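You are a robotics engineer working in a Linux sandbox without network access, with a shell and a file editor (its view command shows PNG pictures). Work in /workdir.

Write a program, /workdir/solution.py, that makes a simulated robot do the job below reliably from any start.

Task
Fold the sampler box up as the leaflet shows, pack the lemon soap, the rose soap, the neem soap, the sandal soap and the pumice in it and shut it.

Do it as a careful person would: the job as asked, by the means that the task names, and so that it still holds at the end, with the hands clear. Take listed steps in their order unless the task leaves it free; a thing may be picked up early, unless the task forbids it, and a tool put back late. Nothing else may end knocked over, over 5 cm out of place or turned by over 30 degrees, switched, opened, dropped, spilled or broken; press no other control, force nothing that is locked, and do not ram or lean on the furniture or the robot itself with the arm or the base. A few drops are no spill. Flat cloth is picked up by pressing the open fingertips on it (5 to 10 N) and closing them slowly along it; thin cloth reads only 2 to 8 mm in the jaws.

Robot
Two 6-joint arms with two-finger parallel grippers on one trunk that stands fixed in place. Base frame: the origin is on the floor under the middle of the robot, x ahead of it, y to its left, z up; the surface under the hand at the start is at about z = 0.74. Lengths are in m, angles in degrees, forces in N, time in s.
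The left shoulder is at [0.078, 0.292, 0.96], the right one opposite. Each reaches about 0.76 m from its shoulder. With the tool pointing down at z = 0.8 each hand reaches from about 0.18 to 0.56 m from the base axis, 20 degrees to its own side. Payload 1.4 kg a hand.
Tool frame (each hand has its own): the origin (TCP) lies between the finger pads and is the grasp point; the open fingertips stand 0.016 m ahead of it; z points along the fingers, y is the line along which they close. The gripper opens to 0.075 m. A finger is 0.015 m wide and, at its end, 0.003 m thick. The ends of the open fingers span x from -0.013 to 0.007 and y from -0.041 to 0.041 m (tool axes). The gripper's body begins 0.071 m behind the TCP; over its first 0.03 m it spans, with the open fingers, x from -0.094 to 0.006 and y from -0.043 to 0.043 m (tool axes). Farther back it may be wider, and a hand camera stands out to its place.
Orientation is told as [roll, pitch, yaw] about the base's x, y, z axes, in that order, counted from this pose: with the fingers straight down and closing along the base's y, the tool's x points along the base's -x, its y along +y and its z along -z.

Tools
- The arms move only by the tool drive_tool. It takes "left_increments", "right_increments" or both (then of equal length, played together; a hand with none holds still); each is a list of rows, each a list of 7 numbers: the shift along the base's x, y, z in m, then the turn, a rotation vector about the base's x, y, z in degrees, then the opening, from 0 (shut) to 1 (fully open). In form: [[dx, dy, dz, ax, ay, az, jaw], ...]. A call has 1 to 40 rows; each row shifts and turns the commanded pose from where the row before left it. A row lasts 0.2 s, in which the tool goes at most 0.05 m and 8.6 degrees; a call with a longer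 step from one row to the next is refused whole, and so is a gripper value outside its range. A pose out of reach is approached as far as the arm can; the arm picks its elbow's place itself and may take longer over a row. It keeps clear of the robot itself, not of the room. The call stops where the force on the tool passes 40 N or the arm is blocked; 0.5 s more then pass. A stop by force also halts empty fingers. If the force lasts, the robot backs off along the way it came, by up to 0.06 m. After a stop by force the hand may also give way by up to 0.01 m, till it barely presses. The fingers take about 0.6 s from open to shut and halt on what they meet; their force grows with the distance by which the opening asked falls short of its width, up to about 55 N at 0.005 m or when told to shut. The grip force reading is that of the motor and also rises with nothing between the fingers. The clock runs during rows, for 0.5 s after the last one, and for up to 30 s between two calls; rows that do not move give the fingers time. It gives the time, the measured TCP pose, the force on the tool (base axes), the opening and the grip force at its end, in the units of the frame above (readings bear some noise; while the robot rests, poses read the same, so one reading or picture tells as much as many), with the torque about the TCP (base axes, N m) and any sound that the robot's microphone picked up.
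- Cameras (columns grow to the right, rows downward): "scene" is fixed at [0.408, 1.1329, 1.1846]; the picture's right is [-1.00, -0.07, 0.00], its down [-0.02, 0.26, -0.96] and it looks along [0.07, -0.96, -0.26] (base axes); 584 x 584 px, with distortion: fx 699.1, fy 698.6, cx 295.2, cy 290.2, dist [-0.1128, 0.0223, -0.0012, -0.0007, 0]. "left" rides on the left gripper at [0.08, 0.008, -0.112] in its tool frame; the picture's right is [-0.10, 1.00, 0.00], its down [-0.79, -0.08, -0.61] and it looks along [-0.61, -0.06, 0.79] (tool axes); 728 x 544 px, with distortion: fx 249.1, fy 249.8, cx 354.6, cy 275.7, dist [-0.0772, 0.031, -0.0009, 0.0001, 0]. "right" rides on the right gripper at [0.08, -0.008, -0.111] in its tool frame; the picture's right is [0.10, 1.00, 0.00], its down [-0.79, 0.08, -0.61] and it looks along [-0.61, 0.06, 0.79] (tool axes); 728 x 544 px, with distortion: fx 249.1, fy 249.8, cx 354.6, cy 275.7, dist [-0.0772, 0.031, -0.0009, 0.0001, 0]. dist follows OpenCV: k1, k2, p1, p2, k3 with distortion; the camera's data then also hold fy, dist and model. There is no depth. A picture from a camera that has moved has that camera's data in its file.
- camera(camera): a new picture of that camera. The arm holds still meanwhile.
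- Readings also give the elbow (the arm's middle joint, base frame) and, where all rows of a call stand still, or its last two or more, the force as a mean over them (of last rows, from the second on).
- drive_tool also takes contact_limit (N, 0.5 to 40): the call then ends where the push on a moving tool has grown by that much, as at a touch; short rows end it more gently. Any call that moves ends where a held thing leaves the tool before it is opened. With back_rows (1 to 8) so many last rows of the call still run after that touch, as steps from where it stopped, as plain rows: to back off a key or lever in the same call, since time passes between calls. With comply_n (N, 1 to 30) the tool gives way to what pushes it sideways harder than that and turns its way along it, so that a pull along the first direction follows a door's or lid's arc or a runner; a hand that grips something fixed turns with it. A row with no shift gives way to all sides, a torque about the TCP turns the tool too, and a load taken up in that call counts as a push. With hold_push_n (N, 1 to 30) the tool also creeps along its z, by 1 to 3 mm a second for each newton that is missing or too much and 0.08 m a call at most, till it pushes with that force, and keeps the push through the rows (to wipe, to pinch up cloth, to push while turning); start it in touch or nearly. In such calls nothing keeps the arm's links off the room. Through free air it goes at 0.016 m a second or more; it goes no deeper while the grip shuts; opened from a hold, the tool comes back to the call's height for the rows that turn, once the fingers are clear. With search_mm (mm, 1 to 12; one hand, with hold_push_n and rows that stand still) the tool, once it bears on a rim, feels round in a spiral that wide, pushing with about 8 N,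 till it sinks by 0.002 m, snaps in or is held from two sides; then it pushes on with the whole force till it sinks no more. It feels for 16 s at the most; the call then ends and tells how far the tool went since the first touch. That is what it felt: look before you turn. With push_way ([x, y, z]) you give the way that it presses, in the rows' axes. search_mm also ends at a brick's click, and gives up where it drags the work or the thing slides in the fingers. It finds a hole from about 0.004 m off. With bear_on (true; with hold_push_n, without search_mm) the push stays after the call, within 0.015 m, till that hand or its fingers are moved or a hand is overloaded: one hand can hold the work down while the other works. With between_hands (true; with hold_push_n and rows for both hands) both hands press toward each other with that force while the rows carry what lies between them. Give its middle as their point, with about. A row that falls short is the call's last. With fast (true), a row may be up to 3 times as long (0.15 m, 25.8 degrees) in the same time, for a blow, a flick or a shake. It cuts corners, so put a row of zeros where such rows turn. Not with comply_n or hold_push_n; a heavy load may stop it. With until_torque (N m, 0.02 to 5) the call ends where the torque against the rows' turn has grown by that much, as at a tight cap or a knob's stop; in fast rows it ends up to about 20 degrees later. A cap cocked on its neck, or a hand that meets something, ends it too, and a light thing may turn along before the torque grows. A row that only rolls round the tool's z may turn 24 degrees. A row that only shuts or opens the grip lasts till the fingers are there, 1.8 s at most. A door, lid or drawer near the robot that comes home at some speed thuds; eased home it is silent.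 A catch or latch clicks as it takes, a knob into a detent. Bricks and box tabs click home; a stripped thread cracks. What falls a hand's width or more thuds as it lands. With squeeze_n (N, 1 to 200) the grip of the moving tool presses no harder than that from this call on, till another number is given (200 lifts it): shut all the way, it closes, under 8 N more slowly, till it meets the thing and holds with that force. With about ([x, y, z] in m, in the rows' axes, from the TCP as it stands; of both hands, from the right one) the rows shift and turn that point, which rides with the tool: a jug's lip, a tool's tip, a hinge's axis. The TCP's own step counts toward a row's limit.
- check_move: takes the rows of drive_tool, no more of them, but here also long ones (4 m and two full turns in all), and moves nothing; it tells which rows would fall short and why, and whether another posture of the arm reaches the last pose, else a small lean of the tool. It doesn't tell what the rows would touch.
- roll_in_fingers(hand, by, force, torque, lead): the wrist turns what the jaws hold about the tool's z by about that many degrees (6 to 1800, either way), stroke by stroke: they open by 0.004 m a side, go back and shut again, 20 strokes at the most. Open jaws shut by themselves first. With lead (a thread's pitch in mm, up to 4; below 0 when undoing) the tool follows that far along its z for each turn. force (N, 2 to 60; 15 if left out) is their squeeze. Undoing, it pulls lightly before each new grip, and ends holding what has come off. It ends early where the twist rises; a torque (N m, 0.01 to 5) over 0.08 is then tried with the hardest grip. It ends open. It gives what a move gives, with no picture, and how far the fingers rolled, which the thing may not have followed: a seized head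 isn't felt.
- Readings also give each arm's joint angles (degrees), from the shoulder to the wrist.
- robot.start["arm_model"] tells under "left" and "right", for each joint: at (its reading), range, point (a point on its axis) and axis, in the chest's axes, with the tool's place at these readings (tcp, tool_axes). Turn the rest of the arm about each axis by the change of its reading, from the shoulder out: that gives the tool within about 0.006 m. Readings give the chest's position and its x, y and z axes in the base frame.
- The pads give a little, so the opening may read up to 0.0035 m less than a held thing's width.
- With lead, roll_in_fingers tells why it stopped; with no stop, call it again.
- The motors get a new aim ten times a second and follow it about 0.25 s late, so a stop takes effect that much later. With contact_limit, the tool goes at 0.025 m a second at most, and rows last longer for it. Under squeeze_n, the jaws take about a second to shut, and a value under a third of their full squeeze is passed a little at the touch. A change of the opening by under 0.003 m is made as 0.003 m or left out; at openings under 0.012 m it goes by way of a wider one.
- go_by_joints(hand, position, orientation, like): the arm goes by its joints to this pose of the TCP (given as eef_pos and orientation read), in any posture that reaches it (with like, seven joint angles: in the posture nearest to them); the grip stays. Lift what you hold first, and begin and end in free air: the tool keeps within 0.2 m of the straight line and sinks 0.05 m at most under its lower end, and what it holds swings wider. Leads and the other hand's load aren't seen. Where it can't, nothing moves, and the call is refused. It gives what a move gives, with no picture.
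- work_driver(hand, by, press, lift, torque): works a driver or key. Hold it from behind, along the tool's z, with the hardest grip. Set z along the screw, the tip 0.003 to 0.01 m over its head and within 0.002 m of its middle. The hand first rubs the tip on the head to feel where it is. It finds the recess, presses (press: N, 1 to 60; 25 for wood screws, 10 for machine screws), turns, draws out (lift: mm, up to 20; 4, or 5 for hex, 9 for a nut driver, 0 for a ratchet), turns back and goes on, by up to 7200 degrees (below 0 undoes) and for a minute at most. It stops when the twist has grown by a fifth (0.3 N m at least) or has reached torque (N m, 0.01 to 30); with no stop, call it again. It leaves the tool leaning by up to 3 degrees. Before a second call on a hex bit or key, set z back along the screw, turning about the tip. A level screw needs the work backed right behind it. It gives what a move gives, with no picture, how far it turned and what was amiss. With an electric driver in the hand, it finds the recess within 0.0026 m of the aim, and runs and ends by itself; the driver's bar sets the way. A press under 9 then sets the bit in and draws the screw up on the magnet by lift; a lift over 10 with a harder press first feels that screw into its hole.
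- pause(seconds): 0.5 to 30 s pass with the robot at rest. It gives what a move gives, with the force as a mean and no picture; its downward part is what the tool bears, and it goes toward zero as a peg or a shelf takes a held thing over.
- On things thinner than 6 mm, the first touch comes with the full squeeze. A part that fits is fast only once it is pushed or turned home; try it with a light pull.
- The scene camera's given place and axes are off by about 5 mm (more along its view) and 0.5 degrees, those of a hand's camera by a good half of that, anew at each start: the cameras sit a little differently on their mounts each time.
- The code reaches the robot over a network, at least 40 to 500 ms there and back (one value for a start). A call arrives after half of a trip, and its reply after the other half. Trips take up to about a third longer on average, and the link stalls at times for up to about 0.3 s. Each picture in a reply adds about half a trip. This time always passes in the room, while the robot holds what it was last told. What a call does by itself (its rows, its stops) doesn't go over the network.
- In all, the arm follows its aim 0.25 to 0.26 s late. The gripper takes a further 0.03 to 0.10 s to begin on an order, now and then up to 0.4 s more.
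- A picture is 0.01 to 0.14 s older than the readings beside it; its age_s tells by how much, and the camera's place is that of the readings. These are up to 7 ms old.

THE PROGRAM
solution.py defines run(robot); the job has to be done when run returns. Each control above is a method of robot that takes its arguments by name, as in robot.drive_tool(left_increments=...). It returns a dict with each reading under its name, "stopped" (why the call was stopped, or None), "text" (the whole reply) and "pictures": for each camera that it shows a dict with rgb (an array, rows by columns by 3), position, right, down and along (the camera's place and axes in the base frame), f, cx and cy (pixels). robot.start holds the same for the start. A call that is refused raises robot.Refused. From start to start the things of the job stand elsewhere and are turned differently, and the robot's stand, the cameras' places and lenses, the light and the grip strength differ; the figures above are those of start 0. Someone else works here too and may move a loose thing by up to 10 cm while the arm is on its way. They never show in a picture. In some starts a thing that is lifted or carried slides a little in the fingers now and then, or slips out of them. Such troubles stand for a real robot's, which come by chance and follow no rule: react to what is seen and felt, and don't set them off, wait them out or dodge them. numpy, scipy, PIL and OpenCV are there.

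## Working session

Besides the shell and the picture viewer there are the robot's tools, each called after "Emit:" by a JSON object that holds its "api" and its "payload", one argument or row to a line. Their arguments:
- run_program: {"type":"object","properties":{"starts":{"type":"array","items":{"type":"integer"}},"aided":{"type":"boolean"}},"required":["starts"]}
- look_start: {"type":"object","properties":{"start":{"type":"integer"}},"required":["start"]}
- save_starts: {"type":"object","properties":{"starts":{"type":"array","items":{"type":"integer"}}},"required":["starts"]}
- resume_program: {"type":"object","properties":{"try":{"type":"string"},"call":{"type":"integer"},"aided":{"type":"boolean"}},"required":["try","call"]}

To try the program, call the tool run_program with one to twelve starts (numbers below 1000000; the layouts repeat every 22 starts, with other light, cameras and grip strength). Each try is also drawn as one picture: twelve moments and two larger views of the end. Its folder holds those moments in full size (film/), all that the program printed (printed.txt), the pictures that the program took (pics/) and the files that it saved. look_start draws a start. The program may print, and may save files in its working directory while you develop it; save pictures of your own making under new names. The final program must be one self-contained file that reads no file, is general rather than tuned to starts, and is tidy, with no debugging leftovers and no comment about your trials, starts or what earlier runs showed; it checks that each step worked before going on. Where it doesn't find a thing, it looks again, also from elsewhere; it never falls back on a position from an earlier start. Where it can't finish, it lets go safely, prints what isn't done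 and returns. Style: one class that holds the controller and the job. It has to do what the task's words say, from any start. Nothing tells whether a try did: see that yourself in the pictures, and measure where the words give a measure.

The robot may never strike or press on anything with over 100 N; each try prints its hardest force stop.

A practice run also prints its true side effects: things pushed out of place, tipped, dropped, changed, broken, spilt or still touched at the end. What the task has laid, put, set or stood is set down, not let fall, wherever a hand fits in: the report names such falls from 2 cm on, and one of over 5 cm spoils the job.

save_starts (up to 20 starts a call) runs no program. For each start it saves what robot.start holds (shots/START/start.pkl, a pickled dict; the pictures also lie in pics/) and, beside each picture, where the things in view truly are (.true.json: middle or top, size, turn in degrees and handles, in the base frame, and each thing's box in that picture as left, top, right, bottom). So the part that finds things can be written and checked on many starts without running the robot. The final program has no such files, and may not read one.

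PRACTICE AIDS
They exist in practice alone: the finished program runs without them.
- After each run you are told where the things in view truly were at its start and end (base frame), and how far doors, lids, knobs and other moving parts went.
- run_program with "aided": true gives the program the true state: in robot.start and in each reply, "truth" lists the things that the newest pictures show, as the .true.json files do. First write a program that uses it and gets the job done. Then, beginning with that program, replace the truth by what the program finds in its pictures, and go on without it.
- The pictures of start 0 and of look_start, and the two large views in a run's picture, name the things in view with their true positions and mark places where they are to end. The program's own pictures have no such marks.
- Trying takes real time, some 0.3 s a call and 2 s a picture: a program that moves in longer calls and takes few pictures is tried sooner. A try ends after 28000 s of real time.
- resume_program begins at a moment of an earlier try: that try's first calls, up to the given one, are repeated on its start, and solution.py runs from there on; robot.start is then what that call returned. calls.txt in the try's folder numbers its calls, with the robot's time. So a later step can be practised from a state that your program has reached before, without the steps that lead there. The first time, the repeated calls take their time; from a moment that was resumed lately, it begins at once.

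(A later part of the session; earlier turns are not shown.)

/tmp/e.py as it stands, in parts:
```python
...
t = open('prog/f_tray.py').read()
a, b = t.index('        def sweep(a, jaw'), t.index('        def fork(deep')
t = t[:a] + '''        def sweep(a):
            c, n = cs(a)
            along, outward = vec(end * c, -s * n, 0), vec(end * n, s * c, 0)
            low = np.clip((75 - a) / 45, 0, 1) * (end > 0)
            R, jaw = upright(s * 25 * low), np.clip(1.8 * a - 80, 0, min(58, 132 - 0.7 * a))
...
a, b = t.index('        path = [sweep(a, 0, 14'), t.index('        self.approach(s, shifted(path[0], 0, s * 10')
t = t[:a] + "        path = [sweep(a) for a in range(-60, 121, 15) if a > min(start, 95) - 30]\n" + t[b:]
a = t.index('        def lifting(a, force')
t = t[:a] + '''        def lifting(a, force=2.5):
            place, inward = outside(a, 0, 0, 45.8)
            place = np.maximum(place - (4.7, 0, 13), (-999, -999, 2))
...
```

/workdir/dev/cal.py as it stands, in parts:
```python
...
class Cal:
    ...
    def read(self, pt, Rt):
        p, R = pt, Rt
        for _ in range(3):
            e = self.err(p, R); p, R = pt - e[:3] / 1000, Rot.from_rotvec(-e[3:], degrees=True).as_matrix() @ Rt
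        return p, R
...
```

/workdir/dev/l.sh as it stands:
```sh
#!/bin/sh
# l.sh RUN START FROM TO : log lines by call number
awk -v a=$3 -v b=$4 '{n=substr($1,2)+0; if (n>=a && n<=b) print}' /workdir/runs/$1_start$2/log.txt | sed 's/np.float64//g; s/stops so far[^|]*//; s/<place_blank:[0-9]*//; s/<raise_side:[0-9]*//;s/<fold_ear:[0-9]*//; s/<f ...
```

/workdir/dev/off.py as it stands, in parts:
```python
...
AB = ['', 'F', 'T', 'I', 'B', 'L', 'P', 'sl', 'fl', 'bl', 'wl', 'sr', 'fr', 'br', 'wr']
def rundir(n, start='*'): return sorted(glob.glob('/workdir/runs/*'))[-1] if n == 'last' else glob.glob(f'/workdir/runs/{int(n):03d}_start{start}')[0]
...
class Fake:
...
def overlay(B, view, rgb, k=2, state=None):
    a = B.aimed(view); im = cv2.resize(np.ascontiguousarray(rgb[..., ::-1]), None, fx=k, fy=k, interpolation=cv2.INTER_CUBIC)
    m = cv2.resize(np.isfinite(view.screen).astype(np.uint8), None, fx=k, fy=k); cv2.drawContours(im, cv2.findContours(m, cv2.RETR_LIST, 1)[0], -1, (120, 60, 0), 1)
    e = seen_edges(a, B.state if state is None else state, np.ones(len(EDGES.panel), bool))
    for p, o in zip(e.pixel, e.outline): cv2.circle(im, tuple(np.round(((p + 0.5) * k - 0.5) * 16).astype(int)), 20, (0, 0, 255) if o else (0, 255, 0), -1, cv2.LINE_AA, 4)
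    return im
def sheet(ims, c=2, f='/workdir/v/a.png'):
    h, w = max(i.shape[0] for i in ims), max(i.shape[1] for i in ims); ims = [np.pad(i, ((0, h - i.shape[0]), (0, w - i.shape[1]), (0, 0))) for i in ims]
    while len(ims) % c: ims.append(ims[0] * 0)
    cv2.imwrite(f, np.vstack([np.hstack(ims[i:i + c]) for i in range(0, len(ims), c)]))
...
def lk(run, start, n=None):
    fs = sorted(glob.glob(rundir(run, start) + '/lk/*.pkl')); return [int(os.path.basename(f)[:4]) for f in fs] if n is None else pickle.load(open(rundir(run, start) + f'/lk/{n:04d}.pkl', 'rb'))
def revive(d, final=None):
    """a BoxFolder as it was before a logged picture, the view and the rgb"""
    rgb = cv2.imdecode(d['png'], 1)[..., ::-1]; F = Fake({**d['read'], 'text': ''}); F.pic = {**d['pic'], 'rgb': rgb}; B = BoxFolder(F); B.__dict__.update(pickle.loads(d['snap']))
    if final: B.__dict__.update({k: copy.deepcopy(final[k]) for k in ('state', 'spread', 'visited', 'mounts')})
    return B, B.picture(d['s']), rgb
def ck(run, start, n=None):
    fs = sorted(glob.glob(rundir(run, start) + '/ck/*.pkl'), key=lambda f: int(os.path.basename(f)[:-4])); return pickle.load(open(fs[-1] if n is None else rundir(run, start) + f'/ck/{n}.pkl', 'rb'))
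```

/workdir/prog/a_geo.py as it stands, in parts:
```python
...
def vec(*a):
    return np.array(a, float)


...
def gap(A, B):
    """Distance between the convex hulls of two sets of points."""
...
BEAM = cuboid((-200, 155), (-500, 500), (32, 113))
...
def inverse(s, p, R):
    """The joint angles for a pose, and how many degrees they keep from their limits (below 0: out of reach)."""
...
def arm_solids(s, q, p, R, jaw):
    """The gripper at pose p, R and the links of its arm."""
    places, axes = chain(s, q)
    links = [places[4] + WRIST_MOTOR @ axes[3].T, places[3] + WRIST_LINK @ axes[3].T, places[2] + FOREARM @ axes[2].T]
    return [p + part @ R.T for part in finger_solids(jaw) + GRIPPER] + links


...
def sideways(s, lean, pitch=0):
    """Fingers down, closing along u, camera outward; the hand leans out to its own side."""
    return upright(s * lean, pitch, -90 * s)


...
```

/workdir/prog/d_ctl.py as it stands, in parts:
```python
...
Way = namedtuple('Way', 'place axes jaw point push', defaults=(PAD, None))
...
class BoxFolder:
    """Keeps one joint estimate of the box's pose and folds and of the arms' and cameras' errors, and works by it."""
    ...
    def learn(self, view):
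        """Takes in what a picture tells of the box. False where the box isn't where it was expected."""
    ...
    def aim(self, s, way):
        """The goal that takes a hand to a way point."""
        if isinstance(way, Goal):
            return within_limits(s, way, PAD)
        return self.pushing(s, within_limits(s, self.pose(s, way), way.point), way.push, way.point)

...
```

```bash
cd /workdir && cat dev/off.py; cat /tmp/t1.py; cat prog/b_see.py
```

```text
"""offline helpers for the real program"""
import pickle, glob, json, time, os, sys, copy
exec(''.join(open(f).read() for f in sorted(glob.glob('/workdir/prog/[a-y]_*.py'))))
np.set_printoptions(precision=1, suppress=True, linewidth=220)
TN = {'front wall': 'front', 'wall top': 'top', 'inner wall': 'inner', 'back wall': 'back', 'lid': 'lid', 'lid flap': 'flap'}
for _s in SIDES: TN.update({f'{HAND[_s]} side': ('side', _s), f'{HAND[_s]} front ear': ('ear', _s, -1), f'{HAND[_s]} back ear': ('ear', _s, 1), f'{HAND[_s]} lid wing': ('wing', _s)})
AB = ['', 'F', 'T', 'I', 'B', 'L', 'P', 'sl', 'fl', 'bl', 'wl', 'sr', 'fr', 'br', 'wr']
def rundir(n, start='*'): return sorted(glob.glob('/workdir/runs/*'))[-1] if n == 'last' else glob.glob(f'/workdir/runs/{int(n):03d}_start{start}')[0]
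def png_for(d, meta):
    for f in glob.glob(d + '/pics/*.json'):
        j = json.load(open(f))
        if np.allclose(j.get('position', 9), meta['position'], atol=2e-4) and abs(j.get('age_s', 0) - meta.get('age_s', 0)) < 1e-6: return f[:-5] + '.png'
class Fake:
    def __init__(s, read): s.start = read
    def camera(s, camera): return {'pictures': {camera: s.pic}, 'text': ''}
def overlay(B, view, rgb, k=2, state=None):
    a = B.aimed(view); im = cv2.resize(np.ascontiguousarray(rgb[..., ::-1]), None, fx=k, fy=k, interpolation=cv2.INTER_CUBIC)
    m = cv2.resize(np.isfinite(view.screen).astype(np.uint8), None, fx=k, fy=k); cv2.drawContours(im, cv2.findContours(m, cv2.RETR_LIST, 1)[0], -1, (120, 60, 0), 1)
    e = seen_edges(a, B.state if state is None else state, np.ones(len(EDGES.panel), bool))
    for p, o in zip(e.pixel, e.outline): cv2.circle(im, tuple(np.round(((p + 0.5) * k - 0.5) * 16).astype(int)), 20, (0, 0, 255) if o else (0, 255, 0), -1, cv2.LINE_AA, 4)
    return im
def sheet(ims, c=2, f='/workdir/v/a.png'):
    h, w = max(i.shape[0] for i in ims), max(i.shape[1] for i in ims); ims = [np.pad(i, ((0, h - i.shape[0]), (0, w - i.shape[1]), (0, 0))) for i in ims]
    while len(ims) % c: ims.append(ims[0] * 0)
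    cv2.imwrite(f, np.vstack([np.hstack(ims[i:i + c]) for i in range(0, len(ims), c)]))
import types; sys.modules['sol'] = types.ModuleType('sol'); sys.modules['sol'].Goal = Goal; sys.modules['sol'].Way = Way
def lk(run, start, n=None):
    fs = sorted(glob.glob(rundir(run, start) + '/lk/*.pkl')); return [int(os.path.basename(f)[:4]) for f in fs] if n is None else pickle.load(open(rundir(run, start) + f'/lk/{n:04d}.pkl', 'rb'))
def revive(d, final=None):
    """a BoxFolder as it was before a logged picture, the view and the rgb"""
    rgb = cv2.imdecode(d['png'], 1)[..., ::-1]; F = Fake({**d['read'], 'text': ''}); F.pic = {**d['pic'], 'rgb': rgb}; B = BoxFolder(F); B.__dict__.update(pickle.loads(d['snap']))
    if final: B.__dict__.update({k: copy.deepcopy(final[k]) for k in ('state', 'spread', 'visited', 'mounts')})
    return B, B.picture(d['s']), rgb
def ck(run, start, n=None):
    fs = sorted(glob.glob(rundir(run, start) + '/ck/*.pkl'), key=lambda f: int(os.path.basename(f)[:-4])); return pickle.load(open(fs[-1] if n is None else rundir(run, start) + f'/ck/{n}.pkl', 'rb'))
exec(open('/workdir/dev/off.py').read())
def show(B): return ' '.join(f"{AB[k]}{B.state[5+k]:.0f}{'?'*(not B.sure(f))}" for k,f in enumerate(FOLDS) if k and (abs(B.state[5+k])>1.5 or not B.sure(f)))
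def seq(run,start,ns):
    B=None
    for n in ns:
        d=lk(run,start,n); C,v,rgb=revive(d,B and vars(B)); C.recent=B.recent if B else []; B=C; t0=time.time(); ok=B.learn(v); print(run,start,n,ok,f'{v.fit.hits.sum():.0f}/{v.fit.shown.sum():.0f} {time.time()-t0:.1f}s',show(B),'| true',{k:round(x) for k,x in d['T'].items() if abs(x)>1.5})
if __name__=='__main__':
    seq(75,7,(53,56,59)); seq(75,2,(192,195,198)); seq(75,2,[n for n in lk(75,2) if 162<n<177]); seq(73,0,[74]); 
# ---------------------------------------------------------------- pictures

def make_view(picture):
    """A picture with its camera, white-balanced, and maps of card colour and of thin dark lines."""
    rgb = cv2.GaussianBlur(np.asarray(picture['rgb'], np.float32), (0, 0), 0.6)
    some = rgb[::4, ::4].reshape(-1, 3)
    some = some[(some.mean(1) > 35) & (some.max(1) < 245)]
    some /= some.mean(1, keepdims=True)
    tint = some[:, 0] - some[:, 2]
    rgb /= np.median(some[np.abs(tint - np.sort(tint)[len(tint) // 4]) < 0.12], 0)
    red, green, blue = cv2.split(rgb)
    total = red + green + blue + 20
    warm, leafy = (red - blue) / total, (green - (red + blue) / 2) / total
    card = np.clip(warm / 0.125, 0, 1) * np.clip((0.33 - warm) / 0.05, 0, 1)
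    card *= np.clip((0.06 - np.abs(leafy - 0.008)) / 0.025, 0, 1)
    light = np.log(total)
    dark = cv2.morphologyEx(light, cv2.MORPH_BLACKHAT, np.ones((9, 9))) * (cv2.blur(card, (7, 7)) > 0.6)
    return SimpleNamespace(
        eye=np.array(picture['position']) * 1000 - TABLE,
        axes=np.array([picture['right'], picture['down'], picture['along']], float).T,
        focal=vec(picture['f'], picture.get('fy', picture['f'])), centre=vec(picture['cx'], picture['cy']),
        lens=np.array(picture.get('dist', np.zeros(5)), float), grey=total / 3, warm=warm, leafy=leafy,
        card=card, dark=dark, screen=np.full(total.shape, np.inf, np.float32))


def moved(view, shift, pivot):
    """The view with its camera shifted and turned about a pivot."""
    R = turn(shift[3:])
    return SimpleNamespace(**{**vars(view), 'eye': pivot + shift[:3] + R @ (view.eye - pivot), 'axes': R @ view.axes})


def project(view, points):
    seen = (points - view.eye) @ view.axes
    x, y = (seen[:, :2] / np.maximum(seen[:, 2:], 5)).T
    k1, k2, p1, p2, k3 = view.lens
    r2 = np.minimum(x * x + y * y, 6)
    radial = 1 + r2 * (k1 + r2 * (k2 + r2 * k3))
    bent = np.c_[x * radial + 2 * p1 * x * y + p2 * (r2 + 2 * x * x), y * radial + 2 * p2 * x * y + p1 * (r2 + 2 * y * y)]
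    return np.clip(bent * view.focal + view.centre, -9999, 9999), seen[:, 2]


def rays(view, pixels):
    flat = ((np.array(pixels, float) - view.centre) / view.focal).reshape(-1, 1, 2)
    flat = cv2.undistortPointsIter(flat, np.eye(3), view.lens, None, None, (3, 30, 1e-9))[:, 0]
    return np.c_[flat, np.ones(len(flat))] @ view.axes.T


def on_plane(view, pixels, z):
    d = rays(view, pixels)
    return view.eye + d * ((z - view.eye[2]) / np.minimum(d[:, 2:], -1e-3))


def sample(image, pixels, outside=0.0):
    pixels = np.asarray(pixels, np.float32)
    flat = pixels.reshape(len(pixels), -1, 2)
    return cv2.remap(image, flat, None, cv2.INTER_LINEAR, borderValue=outside).reshape(pixels.shape[:-1])


def screen_off(view, solids, margin):
    """Notes from what depth on the solids hide the picture."""
    for solid in solids:
        pixels, depth = project(view, solid)
        if depth.max() > 20:
            near = max(depth.min(), 20)
            patch = np.zeros(view.screen.shape, np.uint8)
            hull = cv2.convexHull(pixels.astype(np.int32))
            cv2.fillConvexPoly(patch, hull, 1)
            cv2.polylines(patch, [hull], True, 1, int(2 * min(margin * view.focal[0] / max(depth.mean(), 20), 30)) + 3)
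            np.minimum(view.screen, near, out=view.screen, where=patch > 0)


def in_sight(view, pixels, depth):
    height, width = view.screen.shape
    x, y = np.moveaxis(np.round(pixels).astype(int), -1, 0)
    inside = (x > 3) & (y > 3) & (x < width - 4) & (y < height - 4) & (depth > 30)
    return inside & (view.screen[np.clip(y, 0, height - 1), np.clip(x, 0, width - 1)] > depth + 3)


def seen_edges(view, state, picked):
    """Those of the picked edge samples that show: on the box's outline, or as a cut edge in front of more card."""
    frames = panel_frames(state)
    index = np.flatnonzero(picked)
    R = frames[0][EDGES.panel[index]]
    point, along, out = [np.einsum('nij,nj->ni', R, a[index]) for a in (EDGES.point, EDGES.along, EDGES.out)]
    point += frames[1][EDGES.panel[index]]
    ray = unit(point - view.eye)
    across = unit(np.cross(ray, along))
    across *= np.sign((across * out).sum(1, keepdims=True) + 1e-9)
    pixel, depth = project(view, point)
    tangent, step = project(view, point + along)[0] - pixel, project(view, point + across)[0] - pixel
    normal = unit(step - unit(tangent) * (step * unit(tangent)).sum(1, keepdims=True))
    scale = np.maximum((step * normal).sum(1), 1e-3)
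    rim = 1.5 * np.where(EDGES.cut[index], np.abs((across * R[:, :, 2]).sum(1)), 1)
    probes = [point + across * (rim + off / scale)[:, None] for off in (1.2, 4)] + [point + 0.3 * out]
    near, far, own = first_hit(frames, view.eye, np.vstack(probes)).reshape(3, -1)
    outline = np.isinf(near) & np.isinf(far)
    facing = EDGES.cut[index] & ((out * ray).sum(1) * scale < -0.5) & (own > 1 - 2 / np.maximum(depth, 5))
    pixel += normal * (rim * scale * outline)[:, None]
    keep = (outline | facing) & in_sight(view, pixel, depth)
    found = dict(index=index, point=point, across=across, pixel=pixel, tangent=tangent, normal=normal, scale=scale,
                 outline=outline, worth=np.minimum(1, np.linalg.norm(tangent, axis=1) * 1.5))
    return SimpleNamespace(frames=frames, **{name: a[keep] for name, a in found.items()})


def edge_response(view, edges, reach):
    """How much the picture looks like each edge, pixel by pixel across it."""
    offsets = np.arange(-reach - 2, reach + 3)
    line = edges.pixel[:, None] + offsets[:, None] * edges.normal[:, None]
    card = np.mean([sample(view.card, line + k * edges.tangent[:, None], np.nan) for k in (-1, 1)], 0)
    dark = np.mean([sample(view.dark, line + k * edges.tangent[:, None]) for k in (-4, -2, 0, 2, 4)], 0)
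    step = np.nan_to_num(card[:, :-4] + card[:, 1:-3] - card[:, 3:-1] - card[:, 4:]) / 1.6
    ridge = (dark[:, 1:-3] + 2 * dark[:, 2:-2] + dark[:, 3:-1]) / 4
    return np.where(edges.outline[:, None], step, np.tanh(ridge / 0.4))


def edge_score(view, state, picked):
    edges = seen_edges(view, state, picked)
    if not len(edges.index):
        return 0.0
    return edges.worth @ (np.clip(edge_response(view, edges, 1).max(1), 0, 0.8) - 0.33)


def edge_gradients(edges, state, pivot):
    """How each edge moves across the picture with the box's pose, its folds and the camera's pose."""
    axes, origins = edges.frames
    moment = np.cross(edges.point, edges.across)

    def turning(about, through):
        return np.radians(moment @ about.T + edges.across @ np.cross(through, about).T)

    creases = origins + np.einsum('nij,nj->ni', axes, [p.crease for p in PANELS])
    hinges = np.einsum('nij,nj->ni', axes, [p.axis for p in PANELS])
    folds = turning(hinges, creases) * CARRIED[EDGES.panel[edges.index]]
    return np.c_[edges.across, turning(Rz(state[5]).T, state[:3]), folds[:, 1:],
                 -edges.across, -turning(np.eye(3), pivot)]


def settle(view, pivot, guess, prior, spread, picked, ranges):
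    """Fits box and camera to the picked edges. Gives the fit, its information and how many edges matched."""
    stiffness = np.linalg.inv(spread)
    information, hits, shown = stiffness, np.zeros(len(PANELS)), np.zeros(len(PANELS))
    for reach in ranges:
        aimed = moved(view, guess[20:], pivot)
        edges = seen_edges(aimed, guess, picked)
        if len(edges.index) < 5:
            break
        response = edge_response(aimed, edges, reach + 1)
        offsets, rows = np.arange(-reach, reach + 1), np.arange(len(response))
        best = (response[:, 1:-1] * np.exp(-0.3 * (offsets / reach) ** 2)).argmax(1)
        before, peak, after = [response[rows, best + k] for k in range(3)]
        shift = offsets[best] + np.clip((after - before) / np.maximum(4 * peak - 2 * before - 2 * after, 1e-3), -1, 1)
        found = (peak > 0.35) & in_sight(aimed, edges.pixel + shift[:, None] * edges.normal,
                                         project(aimed, edges.point)[1])
        J = edge_gradients(edges, guess, pivot)
        noise = np.hypot(np.where(edges.outline, 0.5, 1.0) / edges.scale, 0.3)
        weight = found * edges.worth / (noise ** 2 * np.maximum(1, EDGES.length[edges.index] / 15))
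        change = np.zeros(26)
        for loose in (1, 0.6, 0.35, 0.25):
            miss = shift - J @ change * edges.scale
            trust = weight / (1 + (miss / max(1.2, reach * loose)) ** 2) ** 2
            information = stiffness + J.T @ (J * trust[:, None])
            change = np.linalg.solve(information, J.T @ (trust * shift / edges.scale) + stiffness @ (prior - guess))
        guess = guess + change
        owner = EDGES.panel[edges.index]
        hits = np.bincount(owner, edges.worth * (found & (np.abs(miss) < 1.5)), len(PANELS))
        shown = np.bincount(owner, edges.worth * (edges.outline | found), len(PANELS))
    return guess, information, hits, shown


def track(view, pivot, prior, spread, earlier):
    """Finds the box near where it is expected; earlier views help with the folds. prior: box state, camera shift."""
    sigma = np.r_[0, np.sqrt(np.diag(spread))[6:20]]
    doubtful = sigma > 4.01
    known = ~CARRIED[:, doubtful].any(1)[EDGES.panel]
    edges = seen_edges(moved(view, prior[20:], pivot), prior, known)
    reach = 4
    if len(edges.index):
        J = edge_gradients(edges, prior, pivot) * edges.scale[:, None]
        reach = int(np.clip(2.5 * np.sqrt(np.median(((J @ spread) * J).sum(1))) + 3, 5, 36))
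    ranges = [r for r in (36, 26, 18, 12, 8, 5) if r < reach]
    guess = settle(view, pivot, prior, prior, spread, known, [reach] + ranges + [3])[0]
    aimed = moved(view, guess[20:], pivot)
    for k in np.flatnonzero(doubtful):
        if doubtful[:k][CARRIED[k, :k]].any():
            continue
        doubtful[k] = False
        picked = (CARRIED[:, k] & ~CARRIED[:, doubtful].any(1))[EDGES.panel]
        angles = prior[5 + k] + np.arange(-3 * sigma[k], 3 * sigma[k], 2.0)
        angles = angles[(angles > -60) & (angles < 130)]
        scores = np.array([sum(edge_score(one, np.r_[guess[:5 + k], a, guess[6 + k:]], picked)
                               for one in [aimed] + earlier) for a in angles])
        scores -= 0.25 * ((angles - prior[5 + k]) / sigma[k]) ** 2
        best = angles[scores.argmax()]
        if scores.max() > 1.5 + 1.25 * scores[np.abs(angles - best) > 13].max(initial=0):
            guess[5 + k] = best
        else:
            doubtful[k] = True
    return settle(view, pivot, guess, prior, spread, ~CARRIED[:, doubtful].any(1)[EDGES.panel], (4, 3, 2))


def lid_by_silhouette(view, state):
    """The angles of back wall and lid at which the box best covers the card in a picture; and how sure their sum is."""
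    step = 2 if view.focal[0] > 500 else 4
    card = ((2 * view.card - 1) * (view.screen > np.linalg.norm(view.eye - state[:3]) + 60))[::step, ::step]
    angles, covered = np.array([(back, lid) for back in range(0, 96, 5) for lid in range(0, 101, 4)]), []
    for pair in angles:
        shape = np.zeros(card.shape, np.uint8)
        solids = box_solids(np.r_[state[:9], pair, state[11:20]])
        for solid, mark in [(solid, 1) for solid in solids] + [(solids[FOLDS.index('lid')], 2)]:
            cv2.fillConvexPoly(shape, cv2.convexHull((project(view, solid)[0] / step + 0.5).astype(np.int32)), mark)
        covered.append(card[shape > 0].sum() + np.minimum(card[shape > 1], 0).sum())
    weight = np.exp((np.array(covered) - max(covered)) / (0.01 * abs(max(covered)) + 3))
    mean = np.average(angles, 0, weight)
    return *mean, math.sqrt(np.average((angles - mean).sum(1) ** 2, 0, weight))


def table_grid(step):
    xs, ys = np.arange(0, 900, step), np.arange(-600, 600, step)
    return np.stack(np.broadcast_arrays(xs[:, None], ys, 0), 2).astype(float)


def from_above(view, image, grid):
    """A map of the picture laid on the table, and where it can be seen."""
    pixels, depth = project(view, grid.reshape(-1, 3))
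    pixels, depth = pixels.reshape(*grid.shape[:2], 2), depth.reshape(grid.shape[:2])
    return sample(image, pixels), in_sight(view, pixels, depth)


def search_box(view, state, headings, step=4):
    """Looks for the box's outline all over the table. Gives the state that fits best, and how well."""
    grid = table_grid(step)
    card, seen = from_above(view, view.card, grid)
    card = np.pad((2 * card - 1) * seen, 50).astype(np.float32)
    best = (0, state)
    for heading in headings:
        turned = np.r_[state[:2], 0, 0, 0, heading, state[6:20]]
        shape = np.zeros((160, 160), np.uint8)
        for solid in box_solids(turned):
            drop = np.minimum(view.eye[2] / np.maximum(view.eye[2] - solid[:, 2:], 1), 4)
            shadow = view.eye[:2] + (solid - view.eye)[:, :2] * drop - state[:2]
            cv2.fillConvexPoly(shape, cv2.convexHull(np.round(shadow[:, ::-1] / step + 80).astype(np.int32)), 1)
        pattern = 2 * shape.astype(np.float32) - cv2.dilate(shape, np.ones((15, 15)))
        pattern *= 1 - 0.7 * cv2.erode(shape, np.ones((13, 13)))
        _, score, _, (j, i) = cv2.minMaxLoc(cv2.matchTemplate(card, pattern, cv2.TM_CCORR) / np.abs(pattern).sum())
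        if score > best[0]:
            best = (score, np.r_[grid[0, 0, :2] + vec(i + 30, j + 30) * step, turned[2:]])
    return best[1], best[0]
```

```bash
cd /workdir && W=260 X='park\|inspect:4\|hold' dev/l.sh 088 14 227 300;  echo; W=200 X='park\|inspect:4\|hold' dev/l.sh 088 3 243 280
```

```text
#227 inspect:5<lock_front:36 LOOK left ok 285/292 s4 0.1s [407,-90,-1 e-4,-3,-0.2]
#227 ===== fold the lid [407,-90,-1 e-4,-3,-0.2]
#229 approach:2<grip_side:4 r@-1,-79,85 w34.2 F-1,-1,-0 [407,-90,-1] 
#230 approach:4<grip_side:4 LOOK right ok 228/240 s3 0.1s [407,-90,-1 e-4,-3,-0.2]
#231 grip_side:5<take_lid:5 r@-1,-81,23 w34.2 F2,1,-0 [407,-90,-1] 
#232 pinch:1<grip_side:6 r@-1,-81,23 w2.2 F-1,-1,0 [408,-89,-1] 
#233 grip_side:10<take_lid:5 r@-1,-81,23 w2.2 F2,0,2 [384,-92,0] 
#234 take_lid:6 r@-33,-82,57 w2.2 F-0,1,12 [361,-91,2 t42] 
#235 approach:2<take_lid:14 l@109,144,157 w59.9 F-4,-0,-1 [361,-91,2 t42] 
#236 approach:4<take_lid:14 LOOK left ok 261/287 s7 0.1s [362,-91,2 t42 e-4,-3,-1.5] B-1 L0~
#237 take_lid:15 l@115,78,147 w59.9 F-1,1,0 [362,-91,2 t42] !left hand out of reach, approached as far as the arm can: row 3 (row 3: joint 4 at its end (1 is at the shoulder); short by 0.019 m and 1.0 degrees)
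#237 TROUBLE RuntimeError('a hand could not reach its place')
#238 unpinch:3<let_go:10 l@129,124,174 w72.0 F1,0,0 [362,-91,2 t42] 
#239 unpinch:3<let_go:10 r@-55,-86,102 w25.0 F-1,0,-0 [366,-91,1] 
#242 inspect:5 LOOK right ok 298/319 s4 0.1s [366,-91,1 e-5,-3,+0.0] B-0
#242 ===== fold the lid [366,-91,1 e-5,-3,+0.0] B-0
#243 approach:2<grip_side:4 r@0,-79,84 w33.5 F-3,-0,0 [366,-91,1] 
#244 approach:4<grip_side:4 LOOK right ok 231/241 s1 0.1s [366,-91,1 e-4,-3,+0.1] B-0
#245 grip_side:5<take_lid:5 r@0,-79,20 w33.5 F0,-0,1 [366,-91,1] 
#246 pinch:1<grip_side:6 r@-1,-78,19 w2.2 F1,-0,1 [365,-87,1] 
#247 grip_side:10<take_lid:5 r@0,-80,20 w2.2 F-2,-0,1 [383,-89,0] 
#248 take_lid:6 r@-33,-83,57 w2.2 F-1,-0,13 [359,-92,1 t44] 
#249 approach:2<take_lid:14 l@108,141,158 w59.9 F-3,0,-0 [359,-92,1 t44] 
#250 approach:4<take_lid:14 LOOK left ok 260/279 s2 0.1s [359,-92,1 t44 e-3,-4,-0.0] B-1 L-0~
#251 take_lid:15 l@111,58,154 w59.9 F3,-1,-0 [359,-92,1 t44] 
#252 take_lid:20 l@91,57,171 w25.0 F4,-0,-0 [359,-93,1 t44] L4 
#253 pinch:1<take_lid:21 l@75,57,181 w2.2 F3,-1,1 [359,-92,2 t44] L9 
#254 take_lid:22 l@28,57,193 w2.2 F3,-1,-2 [358,-92,2 t44] L11 
#255 unpinch:3<take_lid:23 r@-57,-82,103 w32.0 F1,0,-1 [356,-94,2 t45] B37 L11 
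#256 take_lid:24 r@-20,-199,149 w45.2 F-0,0,-0 [356,-95,1 t46] B36 L11 
#257 take_lid:25 l@65,53,106 w2.2 F-1,2,1 [369,-97,1 t2] B75 L15 
#258 take_lid:26 l@37,55,97 w2.2 F-0,0,1 [379,-95,0] B90 L30 
#259 take_lid:27 [379,-95,1] B90 L30 
#260 take_lid:28 l@88,56,100 w2.2 F-3,1,-1 [384,-94,1] B69 L21 
#261 approach:2<fold_wing:4 r@91,-148,104 w45.2 F-3,1,-0 [384,-94,1] B69 L21 
#262 approach:4<fold_wing:4 LOOK right ok 167/187 s9 0.1s [384,-94,1 e-8,-1,+0.3] B69(66) L21(25)
#263 fold_wing:7<repeat:3 r@84,-87,105 w45.2 F1,-0,0 [384,-94,1] B69 L21 
#264 pinch:1<fold_wing:8 r@84,-87,106 w2.2 F2,0,0 [384,-93,1] B69 L21 
#265 fold_wing:9<repeat:3 r@72,-76,108 w2.2 F2,-4,-0 [381,-90,-2] B70 L21 P-4 wr102 
#266 fold_wing:10<repeat:3 [381,-90,-2] B70 L21 P-4 wr102 
#267 fold_wing:11<repeat:3 r@73,-82,107 w2.2 F0,-1,0 [379,-92,-1] B69 L22 wr60 
#268 fold_wing:12<repeat:3 r@42,-146,106 w30.1 F-2,0,1 [381,-94,0] B69 L21 wr57 
#269 approach:2<fold_wing:25 r@88,-135,106 w55.1 F-1,1,1 [381,-93,0] B68 L21 wr57 
#270 approach:4<fold_wing:25 LOOK right ok 160/176 s16 0.1s [381,-93,0 e-4,-7,-0.5] B68(72) L21(16) wr57(60?)
#271 fold_wing:28<repeat:3 r@86,-98,106 w55.1 F1,-1,-0 [381,-93,0] B68 L21 wr57 
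#272 fold_wing:29<repeat:3 r@74,-46,105 w36.5 F0,-3,0 [384,-90,1] B67 L23 wr133 
#273 fold_wing:31<repeat:3 r@78,-48,106 w5.2 F-1,-1,1 [379,-91,-1] B67 L22 wr172 
#274 fold_wing:32<repeat:3 [378,-90,-1] B67 L22 wr172 
#275 fold_wing:33<repeat:3 r@79,-62,107 w45.9 F-0,0,-0 [381,-91,1] B67 L22 wr118 
#276 fold_wing:34<repeat:3 r@78,-81,107 w49.9 F-2,2,-1 [381,-91,1] B67 L22 wr101 
#277 fold_wing:35<repeat:3 r@81,-138,112 w54.9 F-1,1,0 [381,-91,1] B67 L22 wr101 
#278 fold_wing:37<repeat:3 LOOK right ok 151/176 s4 0.1s [381,-91,1 e-4,-7,-1.2] B67 L22 wr101(101?)
#279 approach:2<fold_wing:25 r@89,-134,109 w54.9 F-0,1,0 [381,-91,1] B67 L22 wr101 
#280 approach:4<fold_wing:25 LOOK right ok 156/174 s18 0.1s [381,-91,1 e-5,-5,-0.5] B67 L22 wr101
#281 fold_wing:28<repeat:3 r@89,-98,104 w54.9 F-0,-0,0 [381,-91,1] B67 L22 wr101 
#282 fold_wing:29<repeat:3 r@79,-46,106 w36.2 F1,-1,0 [382,-91,1] B67 L22 wr144 
#283 fold_wing:31<repeat:3 r@81,-46,106 w6.5 F1,-1,-1 [380,-92,0] B68 L22 wr172 
#284 fold_wing:32<repeat:3 [380,-92,0] B68 L22 wr172 
#285 fold_wing:33<repeat:3 r@82,-63,105 w45.2 F-3,1,1 [382,-92,1] B67 L22 wr126 
#286 fold_wing:34<repeat:3 r@81,-81,107 w51.1 F-1,1,-0 [382,-92,1] B67 L22 wr103 
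#287 fold_wing:35<repeat:3 r@82,-140,108 w55.3 F-3,2,1 [382,-92,1] B67 L22 wr103 
#288 fold_wing:37<repeat:3 LOOK right ok 143/166 s0 0.1s [382,-92,1 e-6,-5,-0.2] B67 L22 wr103(101?)
#289 approach:2<fold_wing:25 r@89,-135,107 w55.3 F1,0,-1 [382,-92,1] B67 L22 wr103 
#290 approach:4<fold_wing:25 LOOK right ok 138/158 s4 0.1s [382,-92,1 e-6,-5,+0.1] B67 L22 wr103(101?)
#291 fold_wing:28<repeat:3 r@87,-99,105 w55.3 F2,-1,-0 [382,-92,1] B67 L22 wr103 
#292 fold_wing:29<repeat:3 r@78,-44,107 w35.8 F-1,-1,-2 [383,-92,1] B67 L22 wr143 
#293 fold_wing:31<repeat:3 r@81,-46,107 w6.8 F-1,-0,-0 [381,-92,0] B68 L22 wr172 
#294 fold_wing:32<repeat:3 [381,-92,0] B68 L22 wr172 
#295 fold_wing:33<repeat:3 r@77,-61,106 w46.1 F-1,1,-1 [389,-93,2] B68 L22 wr118 
#296 fold_wing:34<repeat:3 r@77,-80,106 w50.2 F-3,1,-0 [389,-93,2] B69 L22 wr90 
#297 fold_wing:35<repeat:3 r@83,-136,107 w55.3 F-0,0,-1 [389,-93,2] B69 L22 wr89 
#298 fold_wing:37<repeat:3 LOOK right ok 151/172 s3 0.1s [389,-93,2 e-6,-4,-1.2] B69 L22 wr89(101?)
#298 TROUBLE RuntimeError('a fold does not stay')
#299 unpinch:3<let_go:10 l@85,104,130 w25.0 F3,-1,-0 [354,-107,10] B48 L14 wr89 
#300 unpinch:3<let_go:10 r@74,-179,135 w67.1 F-2,1,0 [354,-107,10] B48 L14 wr89 

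#243 inspect:5<lock_front:36 LOOK left ok 267/276 s9 0.1s [408,-51,-1 e-3,-4,+0.5]
#243 ===== fold the lid [408,-51,-1 e-3,-4,+0.5]
#245 approach:2<grip_side:4 r@2,-82,86 w34.4 F-2,-0,0 [408,-51,-1] 
#246 approach:4<grip_side:4 LOOK right ok 230/234 s13 0.1s [408,-51,-1 e-5,-4,+0.3]
#247 grip_side:5<take_lid:5 r@1,-82,22 w34.4 F2,1,-0 [408,-51,-1] 
#248 pinch:1<grip_side:6 r@0,-82,21 w2.1 F-0,0,1 [407,-52,-1 t1] 
#249 grip_side:10<take_lid:5 r@1,-83,21 w2.1 F2,2,0 [381,-52,0 t1] 
#250 take_lid:6 r@-51,-77,81 w2.1 F1,0,0 [341,-44,0 t44] 
#251 approach:2<take_lid:14 l@108,142,158 w60.1 F-2,-0,0 [341,-44,0 t44] 
#252 approach:4<take_lid:14 LOOK left LOST 2/92 s1 0.2s [341,-44,0 t44 e+19,-11,+0.0]
#252 TROUBLE RuntimeError('the box is not to be seen')
#253 unpinch:3<let_go:10 l@134,183,183 w72.0 F2,-1,0 [341,-44,0 t44] 
#254 unpinch:3<let_go:10 r@-66,-76,130 w25.2 F1,0,-2 [357,-42,-1] 
#257 inspect:5 LOOK right ok 268/301 s7 0.1s [357,-42,-1 e-4,-5,-0.8]
#257 ===== fold the lid [357,-42,-1 e-4,-5,-0.8]
#258 approach:2<grip_side:4 r@2,-83,83 w34.2 F-0,-0,-0 [357,-42,-1] 
#259 approach:4<grip_side:4 LOOK right ok 237/241 s4 0.1s [357,-42,-1 e-4,-6,-0.6]
#260 grip_side:5<take_lid:5 r@2,-83,24 w34.2 F0,1,0 [357,-42,-1] 
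#261 pinch:1<grip_side:6 r@2,-82,24 w2.1 F1,-1,1 [357,-42,-2 t1] 
#262 grip_side:10<take_lid:5 r@-1,-82,25 w2.1 F-2,0,2 [379,-50,0 t1] 
#263 take_lid:6 r@-51,-76,80 w2.1 F1,0,-2 [345,-44,0 t44] 
#264 approach:2<take_lid:14 l@108,141,156 w60.1 F0,0,0 [345,-45,0 t44] 
#265 approach:4<take_lid:14 LOOK left ok 184/206 s61 0.1s [345,-45,0 t44 e-1,-10,+1.1]
#266 take_lid:15 l@111,56,156 w60.1 F3,0,-0 [347,-48,-2 t44] 
#267 take_lid:20 l@93,56,169 w25.0 F0,-0,-0 [347,-47,-2 t44] B4 L2 
#268 pinch:1<take_lid:21 l@77,58,178 w2.3 F2,1,1 [344,-48,0 t44] B7 L12 
#269 take_lid:22 l@42,60,189 w2.3 F4,4,-2 [336,-45,2 t43] B15 L37 
#270 unpinch:3<take_lid:23 r@-58,-75,127 w31.7 F-0,-1,-2 [342,-55,2 t56] B7 L28 
#271 take_lid:24 r@-19,-201,148 w44.7 F-1,0,0 [341,-55,2 t57] B7 L28 
#272 take_lid:25 l@66,55,105 w2.1 F1,0,1 [327,-59,2 t19] B11 L59 
#273 take_lid:26 l@40,56,96 w2.1 F2,-1,0 [321,-60,3 t17] B10 L94 
#274 take_lid:27 [321,-60,3 t18] B9 L94 
#275 take_lid:28 l@91,57,96 w2.1 F-2,1,1 [348,-55,2 t17] B4 L69 
#276 approach:2<fold_wing:4 r@91,-152,104 w44.7 F-3,-0,-1 [348,-56,2 t17] B4 L69 
#277 approach:4<fold_wing:4 LOOK right LOST 63/170 s6 1.2s [348,-56,2 t17 e+14,+1,-0.9] B4(59) L69(30)
#277 TROUBLE RuntimeError('the box is not to be seen')
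#278 unpinch:3<let_go:10 l@94,102,125 w25.2 F2,-2,-1 [305,-67,12] L48 
#279 unpinch:3<let_go:10 r@97,-198,136 w56.7 F-2,1,-0 [305,-67,12] L48 
```

```bash
cd /workdir && grep -h 'robot.s body' runs/*/log.txt | cut -c1-330 | tail -8; cat > /tmp/b1.py <<'E'
exec(open('/workdir/dev/off.py').read())
PARTS = ['f'] * 10 + ['body', 'motor', 'boom', 'cam', 'J5', 'link', 'fore']
import re
d=ck(88,11,292); B=BoxFolder(Fake({**d['reading'],'text':''})); B.__dict__.update(d)
print(B.state[:6], B.origin)
txt=open(rundir(88,11)+'/calls.txt').read().split('\n'); print([t[:200] for t in txt[298:302]])
s=1
for u,z in ((-178,110),(-168,112),(-170,12),(-170,60)):
    g=B.aim(s,Way(vec(u,42,z),sideways(s,23),0,vec(3,0,16))); q=inverse(s,g.p,g.R)[0]
    A=arm_solids(s,q,g.p,g.R,0)
    print(u,z,g.p,q,[ (n,int(a[:,0].min()),int(a[:,2].min()),int(gap(a,BEAM))) for n,a in list(zip(PARTS,A))[8:]])
E
python3 /tmp/b1.py
```

```text
#84 t206 pull_in:14<shift_soap:5 l@149,70,77 w75.0 F-1,-1,4 [367,-115,-175] !left hand out of reach, approached as far as the arm can: row 15 (row 15: the arm would meet the robot's body; short by 0.029 m and 4.0 degrees)
#90 t230 pull_in:14<shift_soap:5 l@156,80,76 w75.0 F0,-4,2 [367,-115,-175] !left hand out of reach, approached as far as the arm can: row 15 (row 15: the arm would meet the robot's body; short by 0.022 m and 3.0 degrees)
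#96 t254 pull_in:14<shift_soap:5 l@155,74,77 w75.0 F1,-3,4 [367,-115,-175] !left hand out of reach, approached as far as the arm can: row 15 (row 15: the arm would meet the robot's body; short by 0.023 m and 3.0 degrees)
#102 t278 pull_in:14<shift_soap:5 l@185,106,73 w75.0 F-1,2,-1 [367,-115,-175] !left hand out of reach, approached as far as the arm can: row 16 (row 16: the arm would meet the robot's body; short by 0.017 m and 2.0 degrees)
#107 t294 pull_in:14<shift_soap:5 r@159,-68,100 w75.0 F-1,-1,0 [367,-115,-175] !right hand out of reach, approached as far as the arm can: row 8 (row 8: the arm would meet the robot's body; short by 0.009 m and 2.0 degrees)
#233 t586 approach:2<lock_front:33 l@-175,39,115 w0.0 F-0,1,-0 [383,-40,0] F22 fl88 bl89 sr91 fr88 br88 !left hand out of reach, approached as far as the arm can: row 9 (row 9: the arm would meet the robot's body; short by 0.005 m and 0.0 degrees)
#300 t624 approach:2<roll_front:29 l@-168,52,112 w0.0 F0,-0,1 [376,-63,-1] F22 fl89 bl90 sr91 fr88 br91 !left hand out of reach, approached as far as the arm can: row 9 (row 9: the arm would meet the robot's body; short by 0.018 m and 1.0 degrees)
#312 t646 approach:2<roll_front:29 l@-167,45,112 w0.0 F-1,1,-0 [376,-63,-1] F22 fl89 bl90 sr91 fr88 br90 !left hand out of reach, approached as far as the arm can: row 9 (row 9: the arm would meet the robot's body; short by 0.012 m and 1.0 degrees)
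[379.1 -54.2   0.9   0.2   0.2   0.1] [379.1 -54.2   0. ]
['299 621.2 s drive_tool', '300 623.9 s drive_tool', '301 625.6 s drive_tool', '302 627.1 s drive_tool']
-178 110 [194.8 -25.  130.4] [ 66.3  10.9 118.9  27.5  82.  -21.5] [('f', 169, 164, 54), ('f', 168, 178, 67), ('body', 149, 182, 69), ('motor', 159, 220, 110), ('boom', 181, 202, 92), ('cam', 172, 182, 72), ('J5', 149, 259, 148), ('link', 129, 299, 186), ('fore', 78, 346, 233)]
-168 112 [204.9 -25.  132.3] [ 64.7  11.6 117.5  28.5  81.5 -23. ] [('f', 179, 166, 60), ('f', 178, 180, 71), ('body', 159, 184, 71), ('motor', 169, 222, 114), ('boom', 191, 204, 98), ('cam', 182, 184, 77), ('J5', 159, 261, 152), ('link', 138, 301, 188), ('fore', 82, 348, 235)]
-170 12 [202.5 -25.7  32.7] [ 65.1  25.2 126.7   5.6  81.6 -22.7] [('f', 177, 66, 22), ('f', 176, 80, 21), ('body', 157, 85, 2), ('motor', 167, 122, 23), ('boom', 189, 104, 34), ('cam', 180, 85, 25), ('J5', 157, 162, 57), ('link', 136, 202, 89), ('fore', 106, 257, 144)]
-170 60 [202.5 -25.4  80.5] [ 65.1  17.6 123.5  16.4  81.6 -22.6] [('f', 176, 114, 25), ('f', 176, 128, 27), ('body', 157, 132, 20), ('motor', 167, 170, 65), ('boom', 188, 152, 52), ('cam', 180, 132, 33), ('J5', 157, 210, 101), ('link', 136, 249, 136), ('fore', 93, 301, 188)]
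```

View /workdir/runs/088_start11/film.png

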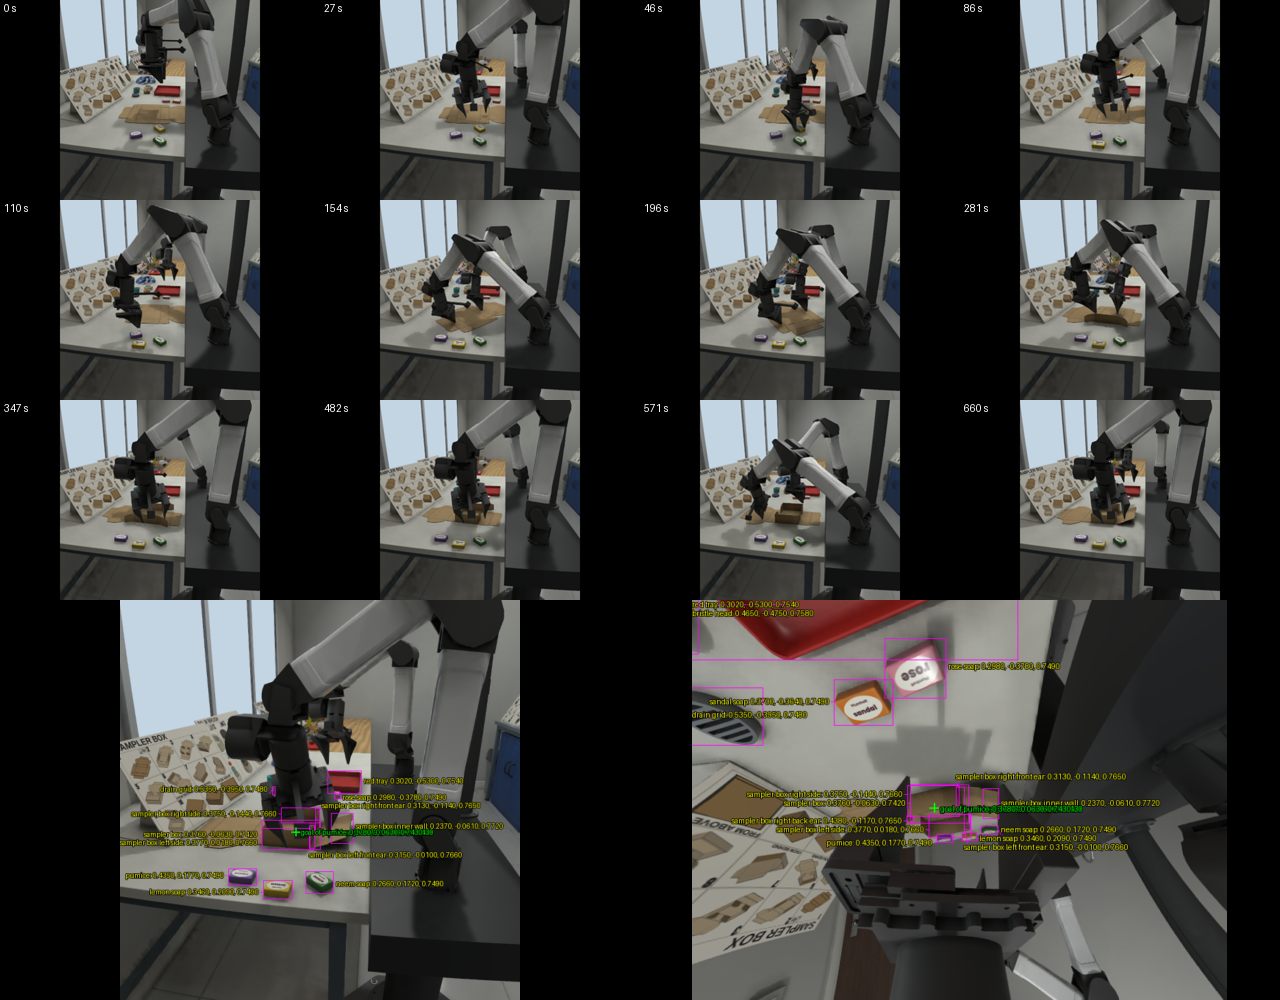

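```bash
cd /workdir && cat > /tmp/w1.py <<'E'
exec(open('/workdir/dev/off.py').read())
ims=[]
for run,st,n in ((88,13,271),(88,13,281),(88,14,278),(88,14,270)):
    d=lk(run,st,n); B,v,rgb=revive(d); B.learn(v); st_=B.state.copy()
    for k in ('wl','wr'): st_[5+AB.index(k)]=d['T'].get(k,0)
    ims.append(overlay(B,v,rgb,1,st_)[40:480,60:700])
sheet(ims,2)
E
python3 /tmp/w1.py; grep 'fold_wing:3[0-9]\|fold_wing:2[0-9].*LOOK\|fold_wing.*LOOK' runs/086_start5/log.txt | grep LOOK | cut -c1-160
```

```text
#271 t675 approach:4<fold_wing:4 LOOK right ok 184/199 s2 0.1s [375,-42,-1 e-6,+6,+0.9] B63 L26
#279 t696 approach:4<fold_wing:25 LOOK right ok 203/219 s2 0.2s [372,-43,-1 t1 e-4,+4,-0.2] B63 L27 wr59(60?)
#287 t716 fold_wing:37<repeat:3 LOOK right ok 161/191 s1 0.2s [375,-40,-1 e-4,+4,+0.2] B62 L27 wr102(101?)
#289 t718 approach:4<fold_wing:25 LOOK right ok 171/198 s3 0.4s [375,-40,-1 e-5,+4,+0.4] B62 L27 wr102(101?)
#297 t743 fold_wing:37<repeat:3 LOOK right ok 218/237 s3 0.2s [381,-42,0 e-4,+4,-1.1] B63 L27 wr84(101?)
#299 t745 approach:4<fold_wing:25 LOOK right ok 205/220 s20 0.2s [381,-42,0 e-5,+5,-0.5] B63 L27 wr84(101?)
#307 t765 fold_wing:37<repeat:3 LOOK right ok 230/253 s1 0.2s [378,-40,-1 e-4,+3,+0.8] B63 L27 wr104
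#314 t776 approach:4<fold_wing:4 LOOK left ok 228/261 s4 0.1s [374,-40,-1 e-5,-0,+0.1] B63 L26 wr104
#322 t797 approach:4<fold_wing:25 LOOK left ok 208/234 s1 0.2s [370,-41,-1 e-3,+2,+0.5] B62 L26 P2 wl59(60?) wr104
#330 t817 fold_wing:37<repeat:3 LOOK left ok 233/269 s1 0.2s [367,-44,-1 e-2,+3,+0.3] B59 L28 P3(-0) wl101 wr104
```

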